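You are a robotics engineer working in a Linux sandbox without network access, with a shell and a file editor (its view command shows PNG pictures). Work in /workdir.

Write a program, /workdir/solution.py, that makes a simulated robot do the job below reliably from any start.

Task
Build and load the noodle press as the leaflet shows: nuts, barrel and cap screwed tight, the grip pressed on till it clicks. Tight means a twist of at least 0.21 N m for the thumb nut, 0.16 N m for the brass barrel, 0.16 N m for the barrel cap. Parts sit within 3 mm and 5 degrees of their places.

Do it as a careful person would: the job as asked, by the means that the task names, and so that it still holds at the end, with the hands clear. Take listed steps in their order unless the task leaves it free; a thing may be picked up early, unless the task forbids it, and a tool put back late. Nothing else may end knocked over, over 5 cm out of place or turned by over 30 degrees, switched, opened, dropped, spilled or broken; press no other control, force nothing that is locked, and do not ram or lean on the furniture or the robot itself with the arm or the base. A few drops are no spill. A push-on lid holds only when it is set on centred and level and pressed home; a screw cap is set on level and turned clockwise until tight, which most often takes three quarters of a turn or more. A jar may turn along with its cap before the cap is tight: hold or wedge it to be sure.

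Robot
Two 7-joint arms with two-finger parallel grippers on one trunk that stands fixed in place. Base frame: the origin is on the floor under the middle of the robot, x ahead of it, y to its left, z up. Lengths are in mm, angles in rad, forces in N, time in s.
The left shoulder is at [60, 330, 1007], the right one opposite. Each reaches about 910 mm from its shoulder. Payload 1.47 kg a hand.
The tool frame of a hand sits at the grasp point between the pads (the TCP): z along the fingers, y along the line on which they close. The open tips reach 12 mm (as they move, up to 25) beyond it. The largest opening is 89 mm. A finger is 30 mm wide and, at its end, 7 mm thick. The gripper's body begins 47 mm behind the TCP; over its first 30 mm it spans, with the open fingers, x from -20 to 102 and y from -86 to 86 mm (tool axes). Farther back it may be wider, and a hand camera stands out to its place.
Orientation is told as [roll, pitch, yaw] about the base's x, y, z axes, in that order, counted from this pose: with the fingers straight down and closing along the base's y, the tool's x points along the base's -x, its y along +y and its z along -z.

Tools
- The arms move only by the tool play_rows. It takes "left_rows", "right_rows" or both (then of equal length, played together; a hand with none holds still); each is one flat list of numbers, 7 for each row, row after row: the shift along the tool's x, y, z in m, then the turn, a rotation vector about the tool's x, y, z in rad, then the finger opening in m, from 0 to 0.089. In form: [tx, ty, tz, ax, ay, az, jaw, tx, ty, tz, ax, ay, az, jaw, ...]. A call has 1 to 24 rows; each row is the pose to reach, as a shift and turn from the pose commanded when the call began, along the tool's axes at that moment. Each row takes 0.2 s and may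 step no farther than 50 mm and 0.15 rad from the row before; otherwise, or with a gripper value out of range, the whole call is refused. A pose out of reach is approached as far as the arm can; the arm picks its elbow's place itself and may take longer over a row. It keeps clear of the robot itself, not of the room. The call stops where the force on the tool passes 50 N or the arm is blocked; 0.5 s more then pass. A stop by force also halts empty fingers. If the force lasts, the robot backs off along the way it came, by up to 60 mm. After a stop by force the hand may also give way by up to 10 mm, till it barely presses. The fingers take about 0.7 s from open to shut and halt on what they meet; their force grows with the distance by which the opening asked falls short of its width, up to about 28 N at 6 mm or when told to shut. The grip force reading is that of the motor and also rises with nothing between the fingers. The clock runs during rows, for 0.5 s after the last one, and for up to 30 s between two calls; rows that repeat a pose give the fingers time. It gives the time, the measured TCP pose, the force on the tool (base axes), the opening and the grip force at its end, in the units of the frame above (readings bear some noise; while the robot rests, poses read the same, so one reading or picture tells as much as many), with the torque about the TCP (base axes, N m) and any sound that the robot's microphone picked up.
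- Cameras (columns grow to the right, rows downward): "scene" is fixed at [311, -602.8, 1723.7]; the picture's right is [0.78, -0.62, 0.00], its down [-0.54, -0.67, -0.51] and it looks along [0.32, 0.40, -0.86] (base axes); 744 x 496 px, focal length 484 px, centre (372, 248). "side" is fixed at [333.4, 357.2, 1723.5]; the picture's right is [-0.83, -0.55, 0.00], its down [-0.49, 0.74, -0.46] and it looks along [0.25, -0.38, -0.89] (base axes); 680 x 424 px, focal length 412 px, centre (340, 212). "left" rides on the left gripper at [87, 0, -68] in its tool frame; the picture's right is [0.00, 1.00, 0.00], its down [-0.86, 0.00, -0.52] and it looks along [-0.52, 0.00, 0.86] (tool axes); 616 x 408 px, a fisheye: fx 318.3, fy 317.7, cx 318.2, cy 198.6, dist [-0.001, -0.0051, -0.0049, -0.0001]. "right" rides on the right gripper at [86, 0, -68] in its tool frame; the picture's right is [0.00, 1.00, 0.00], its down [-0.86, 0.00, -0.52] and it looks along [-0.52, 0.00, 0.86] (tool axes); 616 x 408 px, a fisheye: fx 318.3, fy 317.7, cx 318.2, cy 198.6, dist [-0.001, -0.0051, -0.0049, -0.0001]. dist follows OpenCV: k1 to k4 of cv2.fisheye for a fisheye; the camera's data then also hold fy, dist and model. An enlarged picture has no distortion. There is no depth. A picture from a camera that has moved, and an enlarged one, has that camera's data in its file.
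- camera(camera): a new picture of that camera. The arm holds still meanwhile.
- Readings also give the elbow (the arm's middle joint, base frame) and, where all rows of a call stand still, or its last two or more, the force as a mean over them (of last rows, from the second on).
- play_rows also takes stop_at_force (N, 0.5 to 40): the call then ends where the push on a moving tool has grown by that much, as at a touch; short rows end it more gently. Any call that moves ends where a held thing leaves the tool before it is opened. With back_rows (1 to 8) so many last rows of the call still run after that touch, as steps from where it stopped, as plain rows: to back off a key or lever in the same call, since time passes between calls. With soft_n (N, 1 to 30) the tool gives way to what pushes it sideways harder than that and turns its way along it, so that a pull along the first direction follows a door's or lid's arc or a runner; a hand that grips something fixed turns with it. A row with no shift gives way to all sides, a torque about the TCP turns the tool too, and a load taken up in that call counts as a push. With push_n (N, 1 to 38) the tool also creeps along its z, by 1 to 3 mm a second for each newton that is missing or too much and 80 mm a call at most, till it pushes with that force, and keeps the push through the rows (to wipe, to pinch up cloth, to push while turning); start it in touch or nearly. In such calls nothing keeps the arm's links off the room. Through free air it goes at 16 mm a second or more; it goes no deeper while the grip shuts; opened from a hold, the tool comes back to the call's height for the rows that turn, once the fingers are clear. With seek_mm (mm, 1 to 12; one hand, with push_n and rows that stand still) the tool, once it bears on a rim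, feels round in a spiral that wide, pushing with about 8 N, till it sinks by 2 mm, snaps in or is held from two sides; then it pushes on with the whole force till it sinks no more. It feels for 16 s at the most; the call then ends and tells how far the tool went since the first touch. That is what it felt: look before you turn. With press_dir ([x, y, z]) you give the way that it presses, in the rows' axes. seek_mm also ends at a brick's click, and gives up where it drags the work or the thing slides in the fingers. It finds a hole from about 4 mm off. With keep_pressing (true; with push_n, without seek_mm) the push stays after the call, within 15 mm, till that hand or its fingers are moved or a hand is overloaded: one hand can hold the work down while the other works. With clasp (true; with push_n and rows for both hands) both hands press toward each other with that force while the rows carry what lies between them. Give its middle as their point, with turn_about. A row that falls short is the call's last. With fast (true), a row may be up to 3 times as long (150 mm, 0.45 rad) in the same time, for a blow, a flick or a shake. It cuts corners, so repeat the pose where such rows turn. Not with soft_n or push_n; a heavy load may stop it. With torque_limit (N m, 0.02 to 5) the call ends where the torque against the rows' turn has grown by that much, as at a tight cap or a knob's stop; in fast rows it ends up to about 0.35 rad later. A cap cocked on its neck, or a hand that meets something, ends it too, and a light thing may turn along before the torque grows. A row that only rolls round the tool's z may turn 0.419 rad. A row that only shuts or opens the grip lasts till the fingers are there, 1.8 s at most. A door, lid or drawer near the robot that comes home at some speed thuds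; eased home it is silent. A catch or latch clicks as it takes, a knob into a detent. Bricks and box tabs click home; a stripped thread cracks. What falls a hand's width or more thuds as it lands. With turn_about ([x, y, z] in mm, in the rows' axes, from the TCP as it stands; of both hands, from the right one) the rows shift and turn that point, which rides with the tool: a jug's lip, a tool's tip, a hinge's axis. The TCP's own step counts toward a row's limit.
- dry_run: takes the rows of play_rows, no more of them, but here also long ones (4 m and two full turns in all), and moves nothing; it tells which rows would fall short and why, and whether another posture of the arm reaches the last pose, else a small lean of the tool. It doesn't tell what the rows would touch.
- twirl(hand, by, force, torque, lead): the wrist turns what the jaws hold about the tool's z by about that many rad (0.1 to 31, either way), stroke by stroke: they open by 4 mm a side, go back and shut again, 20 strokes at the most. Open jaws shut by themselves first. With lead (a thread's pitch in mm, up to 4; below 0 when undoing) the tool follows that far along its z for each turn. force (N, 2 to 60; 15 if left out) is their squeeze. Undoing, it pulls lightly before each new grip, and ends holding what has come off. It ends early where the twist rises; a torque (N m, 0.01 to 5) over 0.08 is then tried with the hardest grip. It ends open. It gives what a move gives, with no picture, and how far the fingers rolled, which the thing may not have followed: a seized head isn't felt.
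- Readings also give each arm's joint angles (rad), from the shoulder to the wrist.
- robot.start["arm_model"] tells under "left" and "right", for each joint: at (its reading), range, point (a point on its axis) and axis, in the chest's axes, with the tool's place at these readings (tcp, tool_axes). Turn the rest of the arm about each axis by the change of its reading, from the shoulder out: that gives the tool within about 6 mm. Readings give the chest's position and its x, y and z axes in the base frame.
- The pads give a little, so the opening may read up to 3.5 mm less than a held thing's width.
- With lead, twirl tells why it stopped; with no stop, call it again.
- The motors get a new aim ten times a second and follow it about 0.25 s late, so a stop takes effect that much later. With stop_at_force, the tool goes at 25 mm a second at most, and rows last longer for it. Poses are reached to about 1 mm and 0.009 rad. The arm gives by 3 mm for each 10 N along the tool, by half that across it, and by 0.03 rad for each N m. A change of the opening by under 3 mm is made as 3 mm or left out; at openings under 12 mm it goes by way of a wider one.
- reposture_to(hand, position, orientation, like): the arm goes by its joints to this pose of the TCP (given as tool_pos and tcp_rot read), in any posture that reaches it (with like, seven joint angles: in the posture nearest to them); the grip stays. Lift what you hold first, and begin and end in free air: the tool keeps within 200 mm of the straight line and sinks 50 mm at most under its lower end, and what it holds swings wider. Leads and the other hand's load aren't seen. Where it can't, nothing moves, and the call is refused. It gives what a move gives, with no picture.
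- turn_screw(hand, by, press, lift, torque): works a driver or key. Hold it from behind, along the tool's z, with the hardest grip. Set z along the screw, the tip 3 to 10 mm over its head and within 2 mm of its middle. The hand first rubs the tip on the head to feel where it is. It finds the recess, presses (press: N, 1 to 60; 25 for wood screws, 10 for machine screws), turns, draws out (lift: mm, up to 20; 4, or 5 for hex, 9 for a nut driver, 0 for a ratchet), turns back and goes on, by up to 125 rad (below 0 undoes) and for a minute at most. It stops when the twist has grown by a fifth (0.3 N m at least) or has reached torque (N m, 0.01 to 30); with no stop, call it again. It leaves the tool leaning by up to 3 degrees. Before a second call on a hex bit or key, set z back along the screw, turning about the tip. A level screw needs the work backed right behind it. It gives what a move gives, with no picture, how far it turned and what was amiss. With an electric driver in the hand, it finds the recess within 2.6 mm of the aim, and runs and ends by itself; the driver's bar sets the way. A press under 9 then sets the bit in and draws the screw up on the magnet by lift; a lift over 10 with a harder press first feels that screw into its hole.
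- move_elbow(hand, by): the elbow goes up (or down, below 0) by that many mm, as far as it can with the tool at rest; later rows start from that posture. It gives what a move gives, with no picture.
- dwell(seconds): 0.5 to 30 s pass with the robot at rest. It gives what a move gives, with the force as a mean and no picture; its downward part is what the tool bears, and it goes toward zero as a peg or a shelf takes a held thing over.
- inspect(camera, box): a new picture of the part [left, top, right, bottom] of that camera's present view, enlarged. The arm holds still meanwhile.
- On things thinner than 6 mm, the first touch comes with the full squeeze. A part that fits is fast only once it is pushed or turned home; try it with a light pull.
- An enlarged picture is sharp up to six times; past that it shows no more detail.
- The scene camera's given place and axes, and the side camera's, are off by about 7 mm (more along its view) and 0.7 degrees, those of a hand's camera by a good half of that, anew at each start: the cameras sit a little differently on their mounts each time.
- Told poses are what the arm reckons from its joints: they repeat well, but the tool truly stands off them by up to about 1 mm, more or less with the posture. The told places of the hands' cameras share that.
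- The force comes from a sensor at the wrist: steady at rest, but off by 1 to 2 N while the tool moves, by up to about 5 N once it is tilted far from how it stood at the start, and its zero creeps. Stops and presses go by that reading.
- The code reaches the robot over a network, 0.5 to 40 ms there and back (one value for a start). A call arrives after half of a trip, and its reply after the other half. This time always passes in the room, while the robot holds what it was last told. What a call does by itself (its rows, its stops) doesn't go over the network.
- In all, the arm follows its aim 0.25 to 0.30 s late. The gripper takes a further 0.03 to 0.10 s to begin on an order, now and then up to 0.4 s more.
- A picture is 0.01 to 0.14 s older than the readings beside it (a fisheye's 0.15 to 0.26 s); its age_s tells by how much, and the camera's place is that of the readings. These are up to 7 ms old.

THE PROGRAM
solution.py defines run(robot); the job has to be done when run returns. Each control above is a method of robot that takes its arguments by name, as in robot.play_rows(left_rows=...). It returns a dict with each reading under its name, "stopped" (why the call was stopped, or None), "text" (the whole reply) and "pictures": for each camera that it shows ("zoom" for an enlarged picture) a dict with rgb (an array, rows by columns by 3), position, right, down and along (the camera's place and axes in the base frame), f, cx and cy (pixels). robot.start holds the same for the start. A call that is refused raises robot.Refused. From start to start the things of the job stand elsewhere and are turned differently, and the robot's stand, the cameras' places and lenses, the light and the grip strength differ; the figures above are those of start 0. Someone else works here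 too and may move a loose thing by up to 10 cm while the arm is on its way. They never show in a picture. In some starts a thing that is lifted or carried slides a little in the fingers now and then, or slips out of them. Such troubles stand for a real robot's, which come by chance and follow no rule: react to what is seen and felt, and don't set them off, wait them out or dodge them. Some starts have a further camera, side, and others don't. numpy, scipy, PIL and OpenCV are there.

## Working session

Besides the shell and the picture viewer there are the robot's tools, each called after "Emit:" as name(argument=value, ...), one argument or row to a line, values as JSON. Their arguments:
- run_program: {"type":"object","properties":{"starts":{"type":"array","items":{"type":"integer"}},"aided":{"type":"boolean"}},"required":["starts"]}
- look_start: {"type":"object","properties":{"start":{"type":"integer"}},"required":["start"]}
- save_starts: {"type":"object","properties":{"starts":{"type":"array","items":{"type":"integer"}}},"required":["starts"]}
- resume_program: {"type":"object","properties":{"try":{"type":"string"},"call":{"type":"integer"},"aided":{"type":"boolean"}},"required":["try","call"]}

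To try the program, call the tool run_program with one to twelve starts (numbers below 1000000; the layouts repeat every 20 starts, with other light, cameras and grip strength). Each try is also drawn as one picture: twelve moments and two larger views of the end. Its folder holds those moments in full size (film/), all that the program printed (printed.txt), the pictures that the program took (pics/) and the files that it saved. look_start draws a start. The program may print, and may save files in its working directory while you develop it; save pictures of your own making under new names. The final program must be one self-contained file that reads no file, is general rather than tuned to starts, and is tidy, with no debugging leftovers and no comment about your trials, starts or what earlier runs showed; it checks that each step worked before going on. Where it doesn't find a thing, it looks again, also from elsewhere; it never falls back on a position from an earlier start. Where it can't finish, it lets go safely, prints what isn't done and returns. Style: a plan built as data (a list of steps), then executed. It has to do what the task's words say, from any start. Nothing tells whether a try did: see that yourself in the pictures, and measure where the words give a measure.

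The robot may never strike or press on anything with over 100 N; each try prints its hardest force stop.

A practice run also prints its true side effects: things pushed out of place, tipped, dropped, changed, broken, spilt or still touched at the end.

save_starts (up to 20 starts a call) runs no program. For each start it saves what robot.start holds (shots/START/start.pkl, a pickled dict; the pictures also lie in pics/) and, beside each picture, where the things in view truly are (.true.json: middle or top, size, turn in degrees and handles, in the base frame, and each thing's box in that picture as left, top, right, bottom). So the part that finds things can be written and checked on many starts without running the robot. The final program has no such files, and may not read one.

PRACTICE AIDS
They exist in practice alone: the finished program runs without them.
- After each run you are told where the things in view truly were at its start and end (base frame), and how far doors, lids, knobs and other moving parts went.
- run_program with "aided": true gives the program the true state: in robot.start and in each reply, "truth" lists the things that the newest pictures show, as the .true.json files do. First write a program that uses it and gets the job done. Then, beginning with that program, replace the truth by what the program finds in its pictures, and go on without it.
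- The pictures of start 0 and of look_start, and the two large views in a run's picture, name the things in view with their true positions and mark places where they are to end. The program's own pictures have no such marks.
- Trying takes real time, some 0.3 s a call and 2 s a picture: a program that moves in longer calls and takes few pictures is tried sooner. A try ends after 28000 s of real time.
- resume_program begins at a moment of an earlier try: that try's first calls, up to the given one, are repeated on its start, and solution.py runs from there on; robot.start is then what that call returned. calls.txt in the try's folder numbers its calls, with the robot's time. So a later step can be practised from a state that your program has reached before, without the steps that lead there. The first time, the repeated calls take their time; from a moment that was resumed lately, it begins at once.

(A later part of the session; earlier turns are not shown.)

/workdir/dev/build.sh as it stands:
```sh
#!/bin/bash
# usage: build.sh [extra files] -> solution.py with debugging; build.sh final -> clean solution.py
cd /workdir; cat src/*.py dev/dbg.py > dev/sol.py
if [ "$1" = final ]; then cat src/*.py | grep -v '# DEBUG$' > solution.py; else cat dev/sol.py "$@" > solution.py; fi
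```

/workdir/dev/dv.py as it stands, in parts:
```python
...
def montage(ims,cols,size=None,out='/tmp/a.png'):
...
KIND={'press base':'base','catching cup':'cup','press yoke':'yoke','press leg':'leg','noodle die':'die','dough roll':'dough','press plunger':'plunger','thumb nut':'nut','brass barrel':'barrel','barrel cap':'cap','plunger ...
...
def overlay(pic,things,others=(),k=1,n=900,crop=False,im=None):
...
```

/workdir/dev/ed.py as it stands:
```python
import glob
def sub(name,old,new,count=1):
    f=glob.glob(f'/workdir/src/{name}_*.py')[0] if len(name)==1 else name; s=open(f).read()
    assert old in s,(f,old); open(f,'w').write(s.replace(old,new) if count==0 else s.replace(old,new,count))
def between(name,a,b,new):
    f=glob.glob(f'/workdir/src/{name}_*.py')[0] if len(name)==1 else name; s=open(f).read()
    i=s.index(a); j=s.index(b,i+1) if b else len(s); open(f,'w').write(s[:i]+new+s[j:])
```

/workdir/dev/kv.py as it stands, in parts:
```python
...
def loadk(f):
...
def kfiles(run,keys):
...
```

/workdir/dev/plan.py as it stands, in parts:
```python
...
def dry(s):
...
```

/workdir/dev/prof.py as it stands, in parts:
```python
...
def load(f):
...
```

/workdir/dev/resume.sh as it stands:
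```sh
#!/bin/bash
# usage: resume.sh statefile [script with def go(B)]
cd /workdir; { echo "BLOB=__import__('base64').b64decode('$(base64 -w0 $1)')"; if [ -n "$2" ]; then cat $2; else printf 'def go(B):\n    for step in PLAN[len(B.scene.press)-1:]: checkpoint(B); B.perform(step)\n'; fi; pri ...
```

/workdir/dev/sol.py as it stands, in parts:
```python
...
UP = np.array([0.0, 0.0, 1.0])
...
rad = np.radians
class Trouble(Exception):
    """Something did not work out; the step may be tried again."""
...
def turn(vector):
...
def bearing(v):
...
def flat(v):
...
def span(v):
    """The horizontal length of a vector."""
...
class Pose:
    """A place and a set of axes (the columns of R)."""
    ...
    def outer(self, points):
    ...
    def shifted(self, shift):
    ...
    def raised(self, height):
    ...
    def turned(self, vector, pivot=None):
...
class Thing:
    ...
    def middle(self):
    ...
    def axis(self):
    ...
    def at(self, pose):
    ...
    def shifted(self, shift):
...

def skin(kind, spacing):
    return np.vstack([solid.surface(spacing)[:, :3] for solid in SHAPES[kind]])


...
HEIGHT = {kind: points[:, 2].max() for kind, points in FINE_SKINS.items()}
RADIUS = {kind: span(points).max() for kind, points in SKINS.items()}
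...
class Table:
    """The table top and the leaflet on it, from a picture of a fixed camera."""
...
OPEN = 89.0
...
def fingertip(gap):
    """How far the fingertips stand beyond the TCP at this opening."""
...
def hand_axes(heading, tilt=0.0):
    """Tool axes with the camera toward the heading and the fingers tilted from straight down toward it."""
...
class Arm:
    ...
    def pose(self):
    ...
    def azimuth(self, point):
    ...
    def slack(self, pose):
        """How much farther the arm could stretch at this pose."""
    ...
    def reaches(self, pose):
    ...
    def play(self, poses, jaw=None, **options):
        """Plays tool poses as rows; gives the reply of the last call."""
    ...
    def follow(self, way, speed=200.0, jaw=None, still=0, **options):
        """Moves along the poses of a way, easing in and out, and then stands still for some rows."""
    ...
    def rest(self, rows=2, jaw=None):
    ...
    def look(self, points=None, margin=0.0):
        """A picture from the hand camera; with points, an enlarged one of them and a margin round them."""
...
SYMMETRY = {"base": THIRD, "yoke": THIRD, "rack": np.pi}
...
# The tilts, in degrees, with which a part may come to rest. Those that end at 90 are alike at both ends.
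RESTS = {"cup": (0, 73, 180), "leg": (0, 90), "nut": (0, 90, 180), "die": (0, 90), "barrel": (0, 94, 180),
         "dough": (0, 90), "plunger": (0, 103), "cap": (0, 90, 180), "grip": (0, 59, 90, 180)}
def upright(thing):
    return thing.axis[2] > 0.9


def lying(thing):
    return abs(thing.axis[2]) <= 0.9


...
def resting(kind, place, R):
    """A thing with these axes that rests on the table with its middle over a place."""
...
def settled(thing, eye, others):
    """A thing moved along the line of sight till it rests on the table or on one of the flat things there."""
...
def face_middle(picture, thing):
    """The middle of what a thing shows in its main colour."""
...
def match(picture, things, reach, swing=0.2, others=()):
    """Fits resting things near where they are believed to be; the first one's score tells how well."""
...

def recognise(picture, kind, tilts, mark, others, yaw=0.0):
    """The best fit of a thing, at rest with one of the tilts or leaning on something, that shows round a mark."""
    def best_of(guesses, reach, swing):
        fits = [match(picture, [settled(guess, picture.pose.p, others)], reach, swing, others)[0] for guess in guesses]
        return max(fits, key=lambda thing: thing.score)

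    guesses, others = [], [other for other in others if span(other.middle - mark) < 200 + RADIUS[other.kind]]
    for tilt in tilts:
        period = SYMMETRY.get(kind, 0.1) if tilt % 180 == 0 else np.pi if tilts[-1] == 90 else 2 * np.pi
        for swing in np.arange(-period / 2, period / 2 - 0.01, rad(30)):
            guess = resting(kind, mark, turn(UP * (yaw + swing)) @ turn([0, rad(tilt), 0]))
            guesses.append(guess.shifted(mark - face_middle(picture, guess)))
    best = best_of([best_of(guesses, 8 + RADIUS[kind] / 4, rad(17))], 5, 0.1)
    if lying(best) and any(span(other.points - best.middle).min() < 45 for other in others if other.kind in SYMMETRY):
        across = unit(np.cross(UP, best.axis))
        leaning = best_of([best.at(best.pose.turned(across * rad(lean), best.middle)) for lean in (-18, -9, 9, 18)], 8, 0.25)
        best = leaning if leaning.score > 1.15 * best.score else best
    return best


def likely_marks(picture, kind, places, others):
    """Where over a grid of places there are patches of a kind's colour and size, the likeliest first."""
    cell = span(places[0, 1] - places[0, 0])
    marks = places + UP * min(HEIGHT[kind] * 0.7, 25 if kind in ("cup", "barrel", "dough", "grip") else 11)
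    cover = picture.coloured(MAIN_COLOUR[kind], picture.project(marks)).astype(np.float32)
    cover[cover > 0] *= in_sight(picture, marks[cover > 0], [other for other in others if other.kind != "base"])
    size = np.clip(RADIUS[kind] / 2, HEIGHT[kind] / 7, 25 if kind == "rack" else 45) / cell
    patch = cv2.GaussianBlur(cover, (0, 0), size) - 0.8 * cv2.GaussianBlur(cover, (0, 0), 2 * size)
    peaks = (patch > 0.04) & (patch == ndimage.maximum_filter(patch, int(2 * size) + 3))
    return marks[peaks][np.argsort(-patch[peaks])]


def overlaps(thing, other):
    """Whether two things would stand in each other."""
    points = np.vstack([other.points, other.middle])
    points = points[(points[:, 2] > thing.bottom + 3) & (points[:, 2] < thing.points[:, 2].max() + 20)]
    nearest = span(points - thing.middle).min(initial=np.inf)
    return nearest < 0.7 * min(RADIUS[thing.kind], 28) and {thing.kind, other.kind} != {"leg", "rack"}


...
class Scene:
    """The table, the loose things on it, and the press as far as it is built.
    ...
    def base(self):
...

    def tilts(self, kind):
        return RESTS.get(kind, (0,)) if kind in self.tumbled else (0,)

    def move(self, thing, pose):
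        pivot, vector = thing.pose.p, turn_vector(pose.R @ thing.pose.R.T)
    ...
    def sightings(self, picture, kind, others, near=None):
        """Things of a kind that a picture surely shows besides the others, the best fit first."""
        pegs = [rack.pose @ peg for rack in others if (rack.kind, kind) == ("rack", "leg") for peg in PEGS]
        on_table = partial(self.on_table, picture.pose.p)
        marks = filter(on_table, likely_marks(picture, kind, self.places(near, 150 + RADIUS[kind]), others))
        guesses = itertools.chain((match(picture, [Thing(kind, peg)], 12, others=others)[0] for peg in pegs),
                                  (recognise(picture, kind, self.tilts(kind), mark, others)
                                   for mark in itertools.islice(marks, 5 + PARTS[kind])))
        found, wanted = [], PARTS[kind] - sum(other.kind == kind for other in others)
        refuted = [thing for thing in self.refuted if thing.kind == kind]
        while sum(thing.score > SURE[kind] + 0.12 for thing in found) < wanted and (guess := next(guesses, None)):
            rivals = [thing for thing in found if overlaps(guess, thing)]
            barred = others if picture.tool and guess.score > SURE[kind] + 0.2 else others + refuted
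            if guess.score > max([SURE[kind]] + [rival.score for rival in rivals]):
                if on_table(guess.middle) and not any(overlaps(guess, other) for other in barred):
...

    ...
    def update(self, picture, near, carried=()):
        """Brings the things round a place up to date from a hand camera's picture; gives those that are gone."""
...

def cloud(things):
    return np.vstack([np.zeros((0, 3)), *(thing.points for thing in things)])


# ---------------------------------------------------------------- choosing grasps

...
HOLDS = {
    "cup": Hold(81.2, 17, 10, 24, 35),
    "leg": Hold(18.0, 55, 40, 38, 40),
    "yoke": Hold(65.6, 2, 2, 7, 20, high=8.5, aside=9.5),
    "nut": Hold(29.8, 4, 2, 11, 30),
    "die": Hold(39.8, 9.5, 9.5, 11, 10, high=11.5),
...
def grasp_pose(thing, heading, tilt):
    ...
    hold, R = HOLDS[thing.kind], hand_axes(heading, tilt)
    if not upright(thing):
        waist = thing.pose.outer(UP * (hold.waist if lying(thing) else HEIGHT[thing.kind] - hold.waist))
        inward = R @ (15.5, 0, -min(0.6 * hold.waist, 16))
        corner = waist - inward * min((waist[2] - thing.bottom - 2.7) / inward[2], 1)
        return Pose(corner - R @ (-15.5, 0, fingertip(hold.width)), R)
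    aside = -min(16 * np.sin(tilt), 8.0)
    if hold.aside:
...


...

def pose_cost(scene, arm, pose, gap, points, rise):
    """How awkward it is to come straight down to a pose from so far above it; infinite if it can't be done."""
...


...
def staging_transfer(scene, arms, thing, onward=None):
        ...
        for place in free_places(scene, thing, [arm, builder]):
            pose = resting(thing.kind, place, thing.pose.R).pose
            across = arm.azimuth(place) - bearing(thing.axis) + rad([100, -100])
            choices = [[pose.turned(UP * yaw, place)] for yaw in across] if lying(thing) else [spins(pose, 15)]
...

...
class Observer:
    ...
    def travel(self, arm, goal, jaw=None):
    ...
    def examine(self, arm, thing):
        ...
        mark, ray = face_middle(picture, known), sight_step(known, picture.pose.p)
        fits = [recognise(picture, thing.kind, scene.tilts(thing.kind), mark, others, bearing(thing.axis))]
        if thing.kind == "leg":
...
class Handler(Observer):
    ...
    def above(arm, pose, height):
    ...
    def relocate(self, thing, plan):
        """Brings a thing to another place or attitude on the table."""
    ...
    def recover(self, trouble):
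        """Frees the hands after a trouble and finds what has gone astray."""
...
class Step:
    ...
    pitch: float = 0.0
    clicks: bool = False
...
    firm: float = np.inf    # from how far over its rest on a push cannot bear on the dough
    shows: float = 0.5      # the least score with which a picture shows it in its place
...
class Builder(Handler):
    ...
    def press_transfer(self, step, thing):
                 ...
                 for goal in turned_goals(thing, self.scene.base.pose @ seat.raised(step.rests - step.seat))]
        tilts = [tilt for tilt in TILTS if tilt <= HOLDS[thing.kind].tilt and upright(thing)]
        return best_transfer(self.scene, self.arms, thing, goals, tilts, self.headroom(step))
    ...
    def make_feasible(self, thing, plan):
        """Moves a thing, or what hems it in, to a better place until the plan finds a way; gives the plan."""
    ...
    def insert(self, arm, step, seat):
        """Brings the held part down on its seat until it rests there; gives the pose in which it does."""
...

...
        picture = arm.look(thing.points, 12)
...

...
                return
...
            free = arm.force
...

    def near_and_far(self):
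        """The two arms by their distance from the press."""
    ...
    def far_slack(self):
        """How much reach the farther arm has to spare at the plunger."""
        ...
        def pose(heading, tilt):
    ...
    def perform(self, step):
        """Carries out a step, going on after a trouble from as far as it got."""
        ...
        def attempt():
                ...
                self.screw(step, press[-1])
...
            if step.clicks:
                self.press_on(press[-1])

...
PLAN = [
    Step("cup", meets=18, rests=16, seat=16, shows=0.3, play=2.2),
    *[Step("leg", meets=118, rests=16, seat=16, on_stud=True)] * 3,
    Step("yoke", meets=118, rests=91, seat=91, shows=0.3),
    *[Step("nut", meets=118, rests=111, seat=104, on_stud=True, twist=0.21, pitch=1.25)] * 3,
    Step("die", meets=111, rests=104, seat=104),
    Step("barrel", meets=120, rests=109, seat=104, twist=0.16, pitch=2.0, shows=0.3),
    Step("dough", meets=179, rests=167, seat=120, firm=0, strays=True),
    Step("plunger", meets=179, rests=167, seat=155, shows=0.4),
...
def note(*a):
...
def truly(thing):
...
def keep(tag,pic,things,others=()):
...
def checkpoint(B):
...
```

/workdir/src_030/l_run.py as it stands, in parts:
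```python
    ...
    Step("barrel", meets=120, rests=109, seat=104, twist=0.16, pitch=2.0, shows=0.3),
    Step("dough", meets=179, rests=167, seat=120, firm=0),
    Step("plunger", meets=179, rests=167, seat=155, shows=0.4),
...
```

```bash
cd /workdir/dev; python - <<'EOF'
from ed import *
sub('k','''    clicks: bool = False
''','''    clicks: bool = False
    strays: bool = False    # it has so much play that it may need centring
''')
sub('k','''    def near_and_far(self):''','''    def off_centre(self, arm, thing):
        """How far a part lies off the middle of the one that holds it, by a close-up of both."""
        *others, host, _ = self.scene.press
        picture = arm.look(thing.points, 12)
        host = match(picture, [host], 4, 0.05, others)[0]
        seen = match(picture, [thing.shifted(flat(host.middle - thing.middle))], 4, 0.05, [*others, host])[0]
        note("  off centre", (seen.middle - host.middle)[:2], round(host.score, 2), round(seen.score, 2), truly(host), truly(seen))  # DEBUG
        keep("centre", picture, [host, seen], others)  # DEBUG
        return flat(seen.middle - host.middle) * (min(host.score, seen.score) > 0.3)

    def centre(self, thing):
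        """Draws the dough to the middle of the barrel with a light touch of the shut fingertips."""
        arm, top = self.near_and_far()[0], thing.pose.outer(UP * (HEIGHT[thing.kind] + fingertip(0)))
        touch = Pose(top, hand_axes(arm.azimuth(top)))
        for _ in range(3 if arm.reaches(touch.raised(45)) else 0):
            self.travel(arm, self.above(arm, touch, 80), OPEN)
            offset = self.off_centre(arm, thing)
            if span(offset) < 1.7:
                return
            arm.go(touch.raised(45), speed=100, jaw=0)
            arm.go(touch.raised(5), speed=25, stop_at_force=4)
            free = arm.force
            arm.go(touch.shifted(offset / 2).raised(3), speed=25)
            for _ in range(12):
                if (arm.force - free)[2] < 1:
                    arm.play([touch.shifted(offset / 2).raised(arm.pose.p[2] - top[2] - 0.7)] * 2)
                    note("   feel", arm.pose.p - top, arm.force - free)  # DEBUG
            arm.follow([arm.pose.shifted(-offset)], 5, still=2)
            note("   drawn", arm.pose.p - top, arm.force - free)  # DEBUG
            arm.go(arm.pose.raised(5), touch.raised(15), touch.raised(45), speed=50)

    def near_and_far(self):''')
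sub('k','''            if step.clicks:
                self.press_on''','''            if step.strays:
                self.centre(press[-1])
            if step.clicks:
                self.press_on''')
sub('l','seat=120, firm=0)','seat=120, firm=0, strays=True)')
EOF
cat > /tmp/go.py <<'EOF'
def go(B):
    B.arms[1].parked=True
    B.centre(B.scene.press[-1])
EOF
./resume.sh /workdir/runs/030_start127/state11_635.pkl /tmp/go.py
```

```text
/workdir/runs/030_start127/state11_635.pkl
```

Emit:
resume_program(
  try="030_start127",
  call=635,
  aided=true,
)

```text
start 127: the program ran to its end; ended at 1134 s after 3 calls; force stops 0; side effects: none; picture: runs/034_start127/film.png
truly, at the start (base frame, mm): press base middle [691.0, -55.0, 799.0], turned -96.0 degrees; catching cup middle [779.0, -233.0, 756.0], turned -176.0 degrees; press yoke middle [700.0, 142.0, 750.0], turned 90.0 degrees; press leg middle [634.0, 327.0, 787.0], turned -72.0 degrees; press leg middle [682.0, 343.0, 787.0], turned -72.0 degrees; press leg middle [729.0, 359.0, 787.0], turned -72.0 degrees; noodle die middle [589.0, -279.0, 748.0], turned 76.0 degrees; dough roll middle [535.0, -114.0, 757.0], turned -91.0 degrees; press plunger middle [510.0, -353.0, 783.0], turned 178.0 degrees; thumb nut middle [594.0, 166.0, 748.0], turned 69.0 degrees; thumb nut middle [597.0, 250.0, 748.0], turned 177.0 degrees; thumb nut middle [545.0, 70.0, 748.0], turned 37.0 degrees; brass barrel middle [739.0, -450.0, 767.0], turned 16.0 degrees; barrel cap middle [646.0, -351.0, 748.0], turned 175.0 degrees; plunger grip middle [614.0, -463.0, 755.0], turned 124.0 degrees
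truly, at the end (base frame, mm): press base middle [691.0, -55.0, 799.0], turned -96.0 degrees; catching cup middle [691.0, -56.0, 772.0], turned -129.0 degrees; press yoke middle [684.0, -38.0, 841.0], turned 24.0 degrees; press leg middle [662.0, 11.0, 793.0], turned -102.0 degrees; press leg middle [648.0, -114.0, 793.0], turned -103.0 degrees; press leg middle [762.0, -62.0, 793.0], turned -144.0 degrees; dough roll middle [691.0, -52.0, 878.0], turned -96.0 degrees; press plunger middle [510.0, -353.0, 783.0], turned 178.0 degrees; thumb nut middle [662.0, 11.0, 852.0], turned 43.0 degrees; thumb nut middle [763.0, -63.0, 852.0], turned 140.0 degrees; thumb nut middle [648.0, -113.0, 852.0], turned 10.0 degrees; brass barrel middle [691.0, -55.0, 882.0], turned 177.0 degrees; barrel cap middle [646.0, -351.0, 748.0], turned 175.0 degrees; plunger grip middle [614.0, -463.0, 755.0], turned 124.0 degrees; noodle press leaflet middle [1020.0, -177.0, 873.0], turned -89.0 degrees
```

```bash
cd /workdir; cat runs/034_start127/log.txt | cut -c1-220
```

```text
cat: runs/034_start127/log.txt: No such file or directory
```

```bash
cd /workdir/dev; sed -n 1,40p plan.py; cat dv.py | head -40
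```

```text
import sys; sys.path.insert(0,'/workdir/dev')
from mos import *
DBG.quiet=True
class Rb: pass
def desc(tr,t):
    pl=tr.goal@t.pose.inverse()@tr.pick
    return f'{tr.arm.side[0]}{np.degrees(tilt_of(tr.pick.R)):.0f}/{tr.cost:.0f}'.replace('-0','0')+(f'(sw{np.degrees(tr.arm.swing(tr.pick)):.0f},{np.degrees(tr.arm.swing(pl)):.0f})' if not upright(t) else '')
class Dry(Builder):
    out=''
    def pick(s,t,plan):
        tr=plan()
        if not tr: raise Trouble('no plan '+t.kind)
        if tr.cost>25: s.out+=f' {t.kind[:2]}:'+desc(tr,t)
        s.scene.loose.remove(t); tr.arm.held=t; return tr
    def calibrate(s,arm): pass
    def travel(s,*a):
        L=sys._getframe(1).f_locals; raise StopIteration(L['distance']*L['course'],L['cost'])
    def slide_press(s,d=lambda:0):
        try: Builder.slide_press(s,d); s.out+=' NOSLIDE'
        except StopIteration as e: s.scene.move(s.scene.base,s.scene.base.pose.shifted(e.args[0])); s.out+=f' SLIDE {e.args[0].round()} {e.args[1]:.0f}'
    def relocate(s,t,plan):
        s.out+=' ['; tr=s.pick(t,plan); s.out+=t.kind[:2]+']'; t.pose=tr.goal; s.scene.loose.append(t); tr.arm.held=None
def dry(s):
    r=Rb(); r.start=pickle.load(open(f'/workdir/shots/{s}/start.pkl','rb')); B=Dry(r); S=B.scene; th=truths(s); S.press=th[:1]; S.loose=th[1:]; return B
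if __name__=='__main__':
  for s in map(int,sys.argv[1:]):
    B=dry(s); S=B.scene; t0=time.time()
    try:
        B.set_up(PLAN); B.out+=' |'
        for st in PLAN:
            arm,seat=B.fetch(st); t=arm.held; arm.held=None; t.pose=S.base.pose@seat; S.press.append(t)
            if st.twist:
                a,tilt,f,l=B.stroke_range(t)
                if f-l<4: B.out+=f' {t.kind[:2]}~{a.side[0]}{np.degrees(tilt):.0f}:{np.degrees(f-l):.0f}'
        sl=B.far_slack()
        if sl<5: B.out+=f' slack {sl:.0f}'
    except Trouble as e: B.out+=f' FAIL {e}'
    print(s,B.out,f'{time.time()-t0:.0f}s',flush=True)
import sys,pickle,glob,time,json; sys.path.insert(0,'/workdir/dev')
from sol import *
import sol
np.set_printoptions(precision=2,suppress=True,linewidth=170,legacy='1.25')
def unpack(d):
    data=dict(d['data']); data['rgb']=cv2.imdecode(data['rgb'],1); p=Picture(data)
    p.raw=p.pose; p.pose=Pose(*d['pose']); p.tool=d['tool'] and Pose(*d['tool']); p.gap=d['gap']; p.close_up=p.tool is not None and 'model' not in data; return p
def loadpic(f):
    c=json.load(open(f.replace('.png','.json'))); c['rgb']=cv2.imread(f)[:,:,::-1].copy(); return Picture(c)
def montage(ims,cols,size=None,out='/tmp/a.png'):
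    if size: ims=[cv2.resize(i,(size,int(size*i.shape[0]/i.shape[1])),interpolation=cv2.INTER_AREA if size<i.shape[1] else cv2.INTER_CUBIC) for i in ims]
    H=max(i.shape[0] for i in ims);W=max(i.shape[1] for i in ims)
    M=np.zeros((H*((len(ims)+cols-1)//cols),W*cols,3),np.uint8)
    for j,i in enumerate(ims): M[j//cols*H:j//cols*H+i.shape[0],j%cols*W:j%cols*W+i.shape[1]]=i
    cv2.imwrite(out,M[:,:,::-1])
def label(im,t,y=16,s=0.55): 
    cv2.putText(im,t,(3,y),0,s,(0,0,0),3); cv2.putText(im,t,(3,y),0,s,(255,255,0),1); return im
KIND={'press base':'base','catching cup':'cup','press yoke':'yoke','press leg':'leg','noodle die':'die','dough roll':'dough','press plunger':'plunger','thumb nut':'nut','brass barrel':'barrel','barrel cap':'cap','plunger grip':'grip','peg board':'rack'}
def truth_thing(t):
    k=KIND[t['name']]; c=np.array(t['centre'],float)
    R=turn(UP*rad(t['yaw']+90))
    if t['tilt']>5: R=turn(UP*rad(t['yaw']))@turn([0,rad(t['tilt']),0])
    p=c-R[:,2]*HEIGHT[k]/2
    if k=='yoke': p=p-18*R[:,0]
    if t['tilt']<1: p[2]=t['foot_top_z'][0]
    return Thing(k,Pose(p,R))
def overlay(pic,things,others=(),k=1,n=900,crop=False,im=None):
    im=cv2.resize(pic.rgb,None,fx=k,fy=k,interpolation=cv2.INTER_CUBIC) if im is None else im
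    o=Outline(pic,things,others,n)
    for u in (o.pixels+0.5)*k-0.5: cv2.circle(im,(int(round(u[0])),int(round(u[1]))),0 if k<1.5 else 1,(0,255,0) if things[0].kind in('base','yoke') else (255,0,255),-1)
    if crop and len(o.pixels):
        lo=o.pixels.min(0)*k; hi=o.pixels.max(0)*k; c=(lo+hi)/2; h=max(hi-lo)/2*1.12
        im=cv2.getRectSubPix(im,(int(2*h),int(2*h)),(float(int(c[0])),float(int(c[1]))))
    return im
```

```bash
cd /workdir/dev; cat > /tmp/t.py <<'EOF'
import sys; sys.path.insert(0,'/workdir/dev')
from plan import *
for s in range(20):
    B=dry(s); S=B.scene; arm=B.near_and_far()[0]; top=S.base.pose.outer(UP*155)
    out=[]
    for t in (0,4,8):
        R=hand_axes(arm.azimuth(top),rad(t)); p=Pose(top-R@(-15*(t>0),0,fingertip(0)),R); p=Pose(top-R@(0,0,fingertip(0)),R)
        out.append(round(arm.slack(p.raised(32))))
    print(s,round(span(top-arm.shoulder)),out,round(B.far_slack()))
EOF
OMP_NUM_THREADS=1 python /tmp/t.py
```

```text
0 657 [31, 50, 70] 160
1 401 [265, 284, 303] 3
2 641 [46, 65, 85] 131
3 658 [30, 49, 69] 190
4 689 [0, 19, 39] 181
5 656 [31, 50, 70] 160
6 656 [31, 51, 70] 168
7 688 [1, 20, 40] 171
8 641 [46, 65, 85] 130
9 620 [66, 85, 105] 247
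10 641 [46, 65, 85] 130
11 660 [28, 47, 67] 206
12 679 [9, 29, 49] 181
13 630 [56, 76, 95] 184
14 476 [198, 218, 238] -34
15 699 [-9, 10, 30] 158
16 640 [46, 66, 85] 229
17 453 [219, 239, 258] -24
18 658 [29, 49, 69] 160
19 643 [44, 63, 83] 129
```

```bash
cd /workdir/dev; python - <<'EOF'
from ed import *
between('k','    def centre(self, thing):','    def near_and_far','''    def centre(self, thing):
        """Draws the dough to the middle of the barrel with a light touch of the shut fingertips."""
        arm, top = self.near_and_far()[0], thing.pose.outer(UP * HEIGHT[thing.kind])
        axes = [hand_axes(arm.azimuth(top), rad(tilt)) for tilt in (0, 2, 4, 6)]
        touch = next(filter(lambda pose: arm.reaches(pose.raised(34)), (Pose(top - fingertip(0) * R[:, 2], R) for R in axes)), None)
        for _ in range(3 if touch else 0):
            self.travel(arm, self.above(arm, touch, 80), OPEN)
            offset = self.off_centre(arm, thing)
            if span(offset) < 1.7:
                return
            arm.rest(1, 0)
            arm.go(touch.raised(34), speed=50)
            arm.go(touch.raised(6), speed=25, stop_at_force=4)
            arm.go(touch.shifted(offset / 2).raised(4), speed=25)
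            free = arm.force
            for _ in range(12):
                if (arm.force - free)[2] < 1:
                    arm.play([touch.shifted(offset / 2).raised(arm.pose.p[2] - touch.p[2] - 0.7)] * 2)
                    note("   feel", arm.pose.p - touch.p, arm.force - free)  # DEBUG
            arm.follow([arm.pose.shifted(-offset)], 5, still=2)
            note("   drawn", arm.pose.p - touch.p, arm.force - free)  # DEBUG
            arm.go(arm.pose.raised(5), touch.raised(15), touch.raised(34), speed=50)

''')
EOF
./resume.sh /workdir/runs/030_start127/state11_635.pkl /tmp/go.py
```

```text
/workdir/runs/030_start127/state11_635.pkl
```

Emit:
resume_program(
  try="030_start127",
  call=635,
  aided=true,
)

```text
start 127: the program ran to its end; ended at 1156 s after 19 calls; force stops 0; side effects: none; picture: runs/035_start127/film.png
truly, at the start (base frame, mm): press base middle [691.0, -55.0, 799.0], turned -96.0 degrees; catching cup middle [779.0, -233.0, 756.0], turned -176.0 degrees; press yoke middle [700.0, 142.0, 750.0], turned 90.0 degrees; press leg middle [634.0, 327.0, 787.0], turned -72.0 degrees; press leg middle [682.0, 343.0, 787.0], turned -72.0 degrees; press leg middle [729.0, 359.0, 787.0], turned -72.0 degrees; noodle die middle [589.0, -279.0, 748.0], turned 76.0 degrees; dough roll middle [535.0, -114.0, 757.0], turned -91.0 degrees; press plunger middle [510.0, -353.0, 783.0], turned 178.0 degrees; thumb nut middle [594.0, 166.0, 748.0], turned 69.0 degrees; thumb nut middle [597.0, 250.0, 748.0], turned 177.0 degrees; thumb nut middle [545.0, 70.0, 748.0], turned 37.0 degrees; brass barrel middle [739.0, -450.0, 767.0], turned 16.0 degrees; barrel cap middle [646.0, -351.0, 748.0], turned 175.0 degrees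; plunger grip middle [614.0, -463.0, 755.0], turned 124.0 degrees
truly, at the end (base frame, mm): press base middle [691.0, -55.0, 799.0], turned -96.0 degrees; catching cup middle [691.0, -56.0, 772.0], turned -129.0 degrees; press yoke middle [684.0, -38.0, 841.0], turned 24.0 degrees; press leg middle [662.0, 11.0, 793.0], turned -102.0 degrees; press leg middle [648.0, -114.0, 793.0], turned -103.0 degrees; press leg middle [762.0, -62.0, 793.0], turned -144.0 degrees; dough roll middle [692.0, -53.0, 878.0], turned -96.0 degrees; press plunger middle [510.0, -353.0, 783.0], turned 178.0 degrees; thumb nut middle [662.0, 11.0, 852.0], turned 43.0 degrees; thumb nut middle [763.0, -63.0, 852.0], turned 140.0 degrees; thumb nut middle [648.0, -113.0, 852.0], turned 10.0 degrees; brass barrel middle [691.0, -55.0, 882.0], turned 177.0 degrees; barrel cap middle [646.0, -351.0, 748.0], turned 175.0 degrees; plunger grip middle [614.0, -463.0, 755.0], turned 124.0 degrees; noodle press leaflet middle [1020.0, -177.0, 873.0], turned -89.0 degrees
```

```bash
cd /workdir; cat runs/035_start127/log.txt | cut -c1-260
```

```text
[639 1137s]   travel right [686. -56. 999.] joints [ 0.39  0.88  0.07  0.66 -0.06  1.57  0.02] off [-0.1  0.3  0.8]
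[640 1137s]   off centre [-0.5   2.23] 0.51 0.85 (belief-truth [ 0.7  1.8 -0.5] z[844.0, 919.0] yaw 177.0 tilt 0) (belief-truth [ 0.2  1.1 -0.7] z[860.0, 895.0] yaw -96.0 tilt 0)
[645 1145s]    feel [-0.58  1.63  3.14] [-0.1 -0.2 -0.2]
[646 1146s]    feel [0.32 1.23 2.64] [-0.2 -0.2  0.2]
[647 1147s]    feel [-0.08  0.23  1.74] [-0.2 -0.1  0.3]
[648 1148s]    feel [-0.98  1.53  1.04] [0.  0.  0.1]
[649 1149s]    feel [0.32 1.13 0.64] [-0.3  0.  -0.1]
[650 1150s]    feel [-1.08  1.23 -0.66] [-0.2 -0.2  1.3]
[651 1152s]    drawn [ 0.02 -1.47 -0.96] [-0.3  0.   0.6]
[653 1156s]   travel right [686. -56. 999.] joints [ 0.39  0.9   0.07  0.63 -0.05  1.59  0.02] off [-0.3  0.8 -0.3]
[654 1156s]   off centre [0.73 1.13] 0.52 0.86 (belief-truth [ 0.9  1.7 -0.5] z[844.0, 919.0] yaw 177.0 tilt 0) (belief-truth [ 0.6  0.9 -0.7] z[860.0, 895.0] yaw -96.0 tilt 0)
```

```bash
cd /workdir/dev; cat slips.py; OMP_NUM_THREADS=1 python slips.py 2>&1 | tail -50 | cut -c1-200; grep -n "TROUBLE\|found\|gone\|thud\|left the tool" ../runs/030_start129/log.txt | cut -c1-170 | sed -n 13,40p
```

```text
import glob,re,sys
for f in sorted(glob.glob('/workdir/runs/*/log.txt')):
    n=int(f.split('/')[-2][:3])
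    if n<int(sys.argv[1]): continue
    L=open(f).read().split('\n'); kind=None
    for i,l in enumerate(L):
        if m:=re.search(r'\[\d+ (\d+)s\]   grasp (\w+)',l): kind=m[2]; t0=int(m[1]); at=last
        if m:=re.search(r'travel \w+ (\[.*?\])',l): last=m[1]
        if 'TROUBLE' in l and ('left the tool' in l or 'slipped' in l):
            t=int(re.search(r' (\d+)s\]',l)[1]); row=re.search(r'row (\d+)',l)
            fo=next((x.split('found')[1] for x in L[i:i+14] if re.search('found %s \['%kind,x)),'NOT FOUND')
            print(f.split('/')[-2],kind,'dt',t-t0,'row',row and row[1],'from',at,'->',fo[:50])
/workdir/dev/slips.py:11: SyntaxWarning: invalid escape sequence '\['
  fo=next((x.split('found')[1] for x in L[i:i+14] if re.search('found %s \['%kind,x)),'NOT FOUND')
Traceback (most recent call last):
  File "/workdir/dev/slips.py", line 4, in <module>
    if n<int(sys.argv[1]): continue
             ~~~~~~~~^^^
IndexError: list index out of range
199:[203 345s]    > play_rows stopped in row 6 (left hand): the held thing left the tool; the commanded pose is now the measured one
200:[203 345s]   missed [0.21 0.17 0.34] [0. 0. 0.] stopped in row 6 (left hand): the held thing left the tool; the commanded pose is now the measured one [-0.2  0.   0.2
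201:[203 345s] TROUBLE the left arm did not arrive: stopped in row 6 (left hand): the held thing left the tool; the commanded pose is now the measured one
203:[215 360s] found yoke [791. 203. 750.] 0 0.76
215:[226 384s]    > play_rows stopped in row 16 (left hand): the held thing left the tool; the commanded pose is now the measured one
216:[226 384s]   missed [ 18.55 -12.    -9.97] [ 0.   -0.   -0.02] stopped in row 16 (left hand): the held thing left the tool; the commanded pose is now the measured one
217:[226 384s] TROUBLE the left arm did not arrive: stopped in row 16 (left hand): the held thing left the tool; the commanded pose is now the measured one
218:[236 395s] found yoke
219:[243 395s] found yoke [586.  53. 766.] 0 0.50
225:[246 410s]   gone yoke
226:[246 410s] TROUBLE the yoke is not where it was
227:[256 422s] found yoke
228:[263 422s] found yoke
230:[266 436s] found yoke
232:[268 440s] found yoke
234:[273 458s] found yoke
236:[278 474s] found yoke
238:[283 489s] found yoke
240:[288 505s] found yoke
242:[290 509s] found yoke
244:[295 526s] found yoke
246:[300 542s] found yoke
248:[304 556s] found yoke
250:[307 568s] found yoke
252:[311 582s] found yoke
254:[316 598s] found yoke
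256:[321 614s] found yoke
258:[326 630s] found yoke
```

```bash
cd /workdir/dev; OMP_NUM_THREADS=1 python slips.py 10 2>/dev/null | tail -50 | cut -c1-160; OMP_NUM_THREADS=1 python kv.py 1 900 030_start129:246
```

```text
019_start82 barrel dt 3 row 5 from [ 548. -437.  842.] ->  barrel [ 540. -456.  778.] 0.60
019_start90 die dt 2 row 5 from [ 851. -102.  790.] ->  die [ 851. -122.  748.] 0.62
019_start90 dough dt 1 row 2 from [ 569. -468.  804.] ->  dough [ 565. -475.  757.] 0.83
019_start90 dough dt 7 row None from [ 569. -468.  804.] ->  dough [ 565. -475.  757.] 0.83
019_start92 nut dt 6 row 8 from [820. 355. 791.] ->  nut [721.  99. 748.] 0.51
019_start96 nut dt 6 row 7 from [841. 202. 791.] ->  nut [742. 194. 748.] 0.77
019_start96 nut dt 5 row 6 from [737. 202. 789.] ->  nut [738. 162. 748.] 0.78
024_start108 leg dt 1 row 5 from [617. 233. 860.] ->  leg [617. 222. 788.] 0 0.85
024_start117 nut dt 3 row 5 from [ 504. -311.  787.] ->  nut [ 506. -325.  748.] 0 0.80
026_start101 leg dt 2 row 5 from [ 741. -233.  857.] ->  leg [ 747. -227.  788.] 0 0.76
026_start102 leg dt 5 row 9 from [660. 251. 862.] ->  leg [741.  43. 755.] 81 0.82
026_start110 grip dt 5 row 13 from [ 579. -572.  799.] ->  grip [ 480. -515.  762.] 90 0.63
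026_start114 die dt 1 row 5 from [ 113. -658.  785.] ->  die [ 116. -658.  748.] 0 0.65
027_start101 yoke dt 2 row 6 from [ 717. -431.  782.] ->  yoke [ 714. -431.  750.] 0 0.52
027_start102 cap dt 4 row 6 from [ 696. -392.  781.] ->  cap [ 686. -338.  748.] 0 0.80
027_start110 grip dt 3 row 6 from [ 579. -572.  799.] ->  grip [ 587. -541.  760.] 59 0.81
027_start114 cup dt 4 row 8 from [ 382. -657.  791.] ->  cup [ 428. -603.  756.] 0 0.63
027_start114 cup dt 12 row None from [ 382. -657.  791.] ->  cup [ 428. -603.  756.] 0 0.63
027_start114 barrel dt 4 row 7 from [  76. -789.  842.] ->  barrel [ 276. -402.  767.] 94 0.48
027_start117 leg dt 2 row 5 from [ 741. -169.  857.] ->  leg [ 743. -168.  788.] 0 0.80
030_start126 dough dt 12 row None from [844. -77. 809.] ->  dough [858. -70. 757.] 0 0.87
030_start129 yoke dt 2 row 6 from [782. 197. 785.] ->  yoke [791. 203. 750.] 0 0.76
030_start129 yoke dt 6 row 16 from [781. 204. 785.] ->  yoke [586.  53. 766.] 0 0.50
030_start132 dough dt 17 row None from [845.  15. 809.] -> NOT FOUND
```

View /tmp/a.png

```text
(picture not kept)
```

```bash
cd /workdir/dev; python - <<'EOF'
from ed import *
sub('f','''RESTS = {"cup": (0, 73, 180), "leg": (0, 90), "nut"''','''RESTS = {"cup": (0, 73, 180), "leg": (0, 90), "yoke": (0,), "nut"''')
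between('f','def recognise','def likely_marks','''def recognise(picture, kind, tumbled, mark, others, yaw=0.0):
    """The best fit of a thing that shows round a mark; one that has tumbled may lie any way up or lean on something."""
    def best_of(guesses, reach, swing):
        fits = [match(picture, [settled(guess, picture.pose.p, others)], reach, swing, others)[0] for guess in guesses]
        return max(fits, key=lambda thing: thing.score)

    guesses, others = [], [other for other in others if span(other.middle - mark) < 200 + RADIUS[other.kind]]
    for tilt in RESTS[kind] if tumbled else [0]:
        period = SYMMETRY.get(kind, 0.1) if tilt % 180 == 0 else np.pi if RESTS[kind][-1] == 90 else 2 * np.pi
        for swing in np.arange(-period / 2, period / 2 - 0.01, rad(30)):
            guess = resting(kind, mark, turn(UP * (yaw + swing)) @ turn([0, rad(tilt), 0]))
            guesses.append(guess.shifted(mark - face_middle(picture, guess)))
    best = leaning = best_of([best_of(guesses, 8 + RADIUS[kind] / 4, rad(17))], 5, 0.1)
    props = cloud(other for other in others if other.kind in SYMMETRY)
    if tumbled and span(props - best.middle).min(initial=np.inf) < max(RADIUS[kind], HEIGHT[kind] / 2) + 8:
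        for lean in rad([18, 9, 5]):
            hinges = map(level, bearing(best.pose.R[:, 1]) + rad(np.arange(0, 360, 180 if lying(best) else 60)))
            leaning = best_of([leaning, *(leaning.at(leaning.pose.turned(lean * hinge, leaning.middle)) for hinge in hinges)],
                              8, 0.25)
    return leaning if leaning.score > 1.15 * best.score else best


''')
sub('f','''    points = points[(points[:, 2] > thing.bottom + 3) & (points[:, 2] < thing.points[:, 2].max() + 20)]
''','''    underside = thing.bottom + RADIUS[thing.kind] * abs(np.sin(2 * thing.tilt))
    points = points[(points[:, 2] > underside + 3) & (points[:, 2] < thing.points[:, 2].max() + 20)]
''')
sub('g','''    def tilts(self, kind):
        return RESTS.get(kind, (0,)) if kind in self.tumbled else (0,)

''','')
sub('g','recognise(picture, kind, self.tilts(kind), mark, others)','recognise(picture, kind, kind in self.tumbled, mark, others)')
sub('g','''def cloud(things):
    return np.vstack([np.zeros((0, 3)), *(thing.points for thing in things)])


''','')
sub('b','''def skin(kind, spacing):''','''def cloud(things):
    return np.vstack([np.zeros((0, 3)), *(thing.points for thing in things)])


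def skin(kind, spacing):''')
sub('i','scene.tilts(thing.kind), mark','thing.kind in scene.tumbled, mark')
EOF
./build.sh; cat > lean.py <<'EOF'
from kv import *
run,state,kind=sys.argv[1:4]
T,(press,loose),errs,_=pickle.load(open(glob.glob(f'/workdir/runs/{run}/{state}*.pkl')[0],'rb'))
tab=Table.__new__(Table); tab.__dict__.update(T|{'leaflet':T['leaflet'] and Pose(*T['leaflet'])})
ims=[]
for f in kfiles(run,sys.argv[4:]):
    p,a,b,tr=loadk(f); S=Scene(tab); S.tumbled.add(kind); others=[t for t in a if t.kind!=kind]; t0=time.time()
    fs=S.sightings(p,kind,others)
    print(f[-20:],[(x.middle.round(),round(np.degrees(x.tilt)),round(np.degrees(bearing(x.axis))),round(x.score,2)) for x in fs],round(time.time()-t0),[(t['centre'],t['tilt']) for t in tr if KIND.get(t['name'])==kind])
    if fs: ims.append(overlay(p,fs,others,k=2,crop=True))
if ims: montage(ims,4,300)
EOF
ls ../runs/030_start129 | grep "^k0[23]" | tr '\n' ' '; OMP_NUM_THREADS=1 python lean.py 030_start129 state04 yoke 215 236 243 246 266 268 273 278
```

```text
k0200_measure.pkl k0215_survey.pkl k0218_glance.pkl k0219_measure.pkl k0221_measure.pkl k0225_hold.pkl k0236_survey.pkl k0243_survey.pkl k0246_glance.pkl k0256_survey.pkl k0263_survey.pkl k0266_survey.pkl k0268_survey.pkl k0273_survey.pkl k0278_survey.pkl k0283_survey.pkl k0288_survey.pkl k0290_survey.pkl k0295_survey.pkl k0300_survey.pkl k0304_survey.pkl k0307_survey.pkl k0311_survey.pkl k0316_survey.pkl k0321_survey.pkl k0326_survey.pkl k0330_survey.pkl k0332_survey.pkl k0334_survey.pkl k0336_survey.pkl k0338_survey.pkl k0340_survey.pkl k0342_press.pkl k0343_confirm.pkl k0345_press.pkl k0346_confirm.pkl k0349_press.pkl k0350_confirm.pkl k0353_press.pkl k0354_confirm.pkl k0364_survey.pkl k0371_survey.pkl k0374_survey.pkl k0379_survey.pkl k0384_survey.pkl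 k0389_survey.pkl k0394_survey.pkl k0399_survey.pkl 129/k0215_survey.pkl [(array([791., 203., 750.]), 0, 0, 0.76)] 7 [([775.0, 202.0, 750.0], 0)]
129/k0236_survey.pkl [(array([587.,  50., 771.]), 27, 108, 0.65)] 12 [([569.0, 55.0, 766.0], 26)]
129/k0243_survey.pkl [(array([585.,  54., 771.]), 27, 107, 0.73)] 6 [([569.0, 55.0, 766.0], 26)]
129/k0246_glance.pkl [(array([587.,  51., 771.]), 27, 107, 0.6)] 6 [([569.0, 55.0, 766.0], 26)]
129/k0266_survey.pkl [(array([587.,  52., 772.]), 27, 104, 0.6)] 6 [([569.0, 55.0, 766.0], 26)]
129/k0268_survey.pkl [] 7 [([569.0, 55.0, 766.0], 26)]
129/k0273_survey.pkl [(array([587.,  51., 772.]), 27, 109, 0.57)] 13 [([569.0, 55.0, 766.0], 26)]
129/k0278_survey.pkl [(array([587.,  54., 771.]), 27, 108, 0.59)] 6 [([569.0, 55.0, 766.0], 26)]
```

```bash
cd /workdir/dev; python - <<'EOF'
from ed import *
sub('f','''    return thing.axis[2] > 0.9
''','''    return thing.axis[2] > 0.8


def plumb(thing):
    return thing.tilt < 0.05
''')
sub('f','abs(thing.axis[2]) <= 0.9','abs(thing.axis[2]) <= 0.8')
between('h','    aside = -min(16 * np.sin(tilt), 8.0)','def pose_cost','''    slope = R[:, 0] @ thing.axis
    aside = -np.clip(16 * slope, -8, 8)
    if hold.aside:
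        aside = -hold.aside * np.sign(np.cos(3 * (heading - bearing(thing.pose.R[:, 0]))))
    aside = min(aside, (hold.high - 2) / max(slope, 0.01) - 15.5)
    height = np.clip(hold.floor + 15.5 * abs(slope) + aside * slope, hold.low, hold.high)
    return Pose(thing.pose.outer(UP * height) - R @ (aside, 0, fingertip(hold.width)), R)


def headings(thing, arm):
    """The headings with which a thing can be taken; one that leans is taken on the sides that are equally high."""
    if lying(thing):
        return bearing(thing.axis) + np.array([np.pi, 0])
    turns = arm.azimuth(thing.middle) + rad(np.arange(-140, 141, 10))
    if thing.kind == "yoke":
        turns = bearing(thing.pose.R[:, 0]) + np.arange(6) * np.pi / 3
    return turns[abs(np.sin(turns - bearing(thing.axis))) * span(thing.axis) < 0.14]


''')
sub('h','''            pose = resting(thing.kind, place, thing.pose.R).pose
''','''            pose = resting(thing.kind, place, np.eye(3) if upright(thing) else thing.pose.R).pose
''')
sub('k','tilt <= HOLDS[thing.kind].tilt and upright(thing)]','tilt <= HOLDS[thing.kind].tilt and plumb(thing)]')
sub('k','''            if not upright(thing):
                self.relocate(thing, self.make_feasible(thing, partial(righting_transfer, scene, self.arms, thing)))
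''','''            if not plumb(thing):
                remedy = staging_transfer if upright(thing) else righting_transfer
                self.relocate(thing, self.make_feasible(thing, partial(remedy, scene, self.arms, thing)))
''')
EOF
cat > /tmp/go.py <<'EOF'
def go(B):
    S=B.scene; S.loose=[t for t in S.loose if t.kind!='yoke']
    B.recover(Trouble('slip'))
    checkpoint(B); B.perform(PLAN[4])
EOF
./resume.sh /workdir/runs/030_start129/state04_176.pkl /tmp/go.py
```

```text
/workdir/runs/030_start129/state04_176.pkl
```

Emit:
resume_program(
  try="030_start129",
  call=226,
  aided=true,
)

```text
start 129: the program ran to its end; ended at 489 s after 61 calls; force stops 0; side effects: none; picture: runs/036_start129/film.png
truly, at the start (base frame, mm): press base middle [608.0, -41.0, 799.0], turned 86.0 degrees; catching cup middle [828.0, -134.0, 756.0], turned -122.0 degrees; press yoke middle [849.0, 221.0, 750.0], turned 105.0 degrees; press leg middle [616.0, 331.0, 787.0], turned -93.0 degrees; press leg middle [666.0, 328.0, 787.0], turned -93.0 degrees; press leg middle [716.0, 326.0, 787.0], turned -93.0 degrees; noodle die middle [758.0, -312.0, 748.0], turned 143.0 degrees; dough roll middle [746.0, -21.0, 757.0], turned -24.0 degrees; press plunger middle [843.0, -25.0, 783.0], turned 144.0 degrees; thumb nut middle [677.0, 161.0, 748.0], turned 112.0 degrees; thumb nut middle [659.0, 243.0, 748.0], turned -152.0 degrees; thumb nut middle [659.0, 389.0, 748.0], turned 4.0 degrees; brass barrel middle [573.0, -349.0, 767.0], turned -69.0 degrees; barrel cap middle [666.0, -244.0, 748.0], turned 175.0 degrees; plunger grip middle [642.0, -432.0, 755.0], turned 87.0 degrees
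truly, at the end (base frame, mm): press base middle [608.0, -41.0, 799.0], turned 86.0 degrees; catching cup middle [608.0, -43.0, 772.0], turned -97.0 degrees; press yoke middle [618.0, -26.0, 841.0], turned -34.0 degrees; press leg middle [536.0, -37.0, 793.0], turned -141.0 degrees; press leg middle [648.0, 20.0, 793.0], turned -144.0 degrees; press leg middle [640.0, -105.0, 793.0], turned -144.0 degrees; noodle die middle [758.0, -312.0, 748.0], turned 143.0 degrees; dough roll middle [746.0, -21.0, 757.0], turned -24.0 degrees; press plunger middle [843.0, -25.0, 783.0], turned 144.0 degrees; thumb nut middle [677.0, 161.0, 748.0], turned 112.0 degrees; thumb nut middle [659.0, 243.0, 748.0], turned -152.0 degrees; thumb nut middle [659.0, 389.0, 748.0], turned 4.0 degrees; brass barrel middle [573.0, -349.0, 767.0], turned -69.0 degrees; barrel cap middle [666.0, -244.0, 748.0], turned 175.0 degrees; plunger grip middle [642.0, -432.0, 755.0], turned 87.0 degrees; peg board middle [666.0, 328.0, 754.0], turned -93.0 degrees
```

```bash
cd /workdir; grep -v "update\|travel" runs/036_start129/log.txt | cut -c1-200 | head -60
```

```text
[190 397s] found yoke [587.  49. 773.] 27 0.62
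[190 397s] ==== step 4
[190 397s] pick yoke right cost 11 swing, tilt [70.  0.]
[193 419s]    > move_elbow 
[195 419s]   examine yoke 0.5 [0.6] 27 (belief-truth [-0.3  3.2  4.8] z[714.0, 817.0] yaw 74.0 tilt 26)
[196 419s]   measure yoke [-0.   0.1] 0.57 (belief-truth [-0.3  3.3  4.8] z[714.0, 817.0] yaw 74.0 tilt 26)
[198 429s]   measure yoke [-0.2  0.3] 0.48 (belief-truth [-0.5  3.6  4.8] z[714.0, 817.0] yaw 74.0 tilt 26)
[200 434s]   grasp yoke gap 65.2 grip 27.8 force [0.6 0.2 0.4] off [-0.03  0.53 -0.34]
[202 436s]   hold yoke gap 65.2 (belief-truth [0.2 3.1 4.9] z[749.0, 852.0] yaw 74.0 tilt 26)
[207 446s]   hold yoke gap 65.2 (belief-truth [ 0.6 -0.5  2.2] z[766.0, 791.0] yaw -30.0 tilt 2)
[208 450s]   lower: above 4.7 aside [-0.11  0.5 ] push [ 0.  -0.1 -0.1] False
[209 451s]   lower: above 2.4 aside [0.39 0.4 ] push [-0.5  0.1  2.4] True
[210 453s]   lower: above 2.4 aside [-0.41  0.7 ] push [0.4 0.1 2.3] True
[211 454s]   lower: above 2.4 aside [-0.21  0.6 ] push [ 0.6 -0.1  2.1] True
[213 457s] pick yoke right cost 16 swing, tilt [12. 10.]
[216 459s]   examine yoke 0.58 [0.58] 0 (belief-truth [0.1 0.8 0. ] z[740.0, 760.0] yaw -31.0 tilt 0)
[217 459s]   measure yoke [-0.2 -0. ] 0.58 (belief-truth [0.  0.9 0. ] z[740.0, 760.0] yaw -31.0 tilt 0)
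[219 464s]   measure yoke [ 0.4 -0.4] 0.62 (belief-truth [0.4 0.5 0. ] z[740.0, 760.0] yaw -31.0 tilt 0)
[221 467s]   grasp yoke gap 65.2 grip 27.5 force [-0.1  0.   0.4] off [-0.35 -0.15  0.17]
[223 469s]   hold yoke gap 65.2 (belief-truth [ 0.5 -0.5  0. ] z[775.0, 795.0] yaw -31.0 tilt 0)
[227 476s]   press [ 0.12 -0.24] 0.5 -33.8 (belief-truth [0.2 0.7 0. ] z[740.0, 858.0] yaw 86.0 tilt 0)
[228 476s]   hold yoke gap 65.2 (belief-truth [-0.1 -0.4 -0.3] z[884.0, 905.0] yaw -35.0 tilt 0)
[232 484s]   lower: above 4.0 aside [ 0.68 -0.36] push [ 1.  -0.2  0. ] False
[233 486s]   lower: above -0.2 aside [-0.12 -0.56] push [ 1.4 -0.5  1.2] True
[233 486s]   rests at [-0.43 -0.29 90.87] short -0.2
[236 489s]   press [-0.36 -0.06] 0.62 -33.8 (belief-truth [-0.2  0.6  0. ] z[740.0, 858.0] yaw 86.0 tilt 0)
[237 489s]   confirm yoke [0.2  0.07] 0.58 (belief-truth [-0.1  0.6  0. ] z[831.0, 851.0] yaw -34.0 tilt 0)
```

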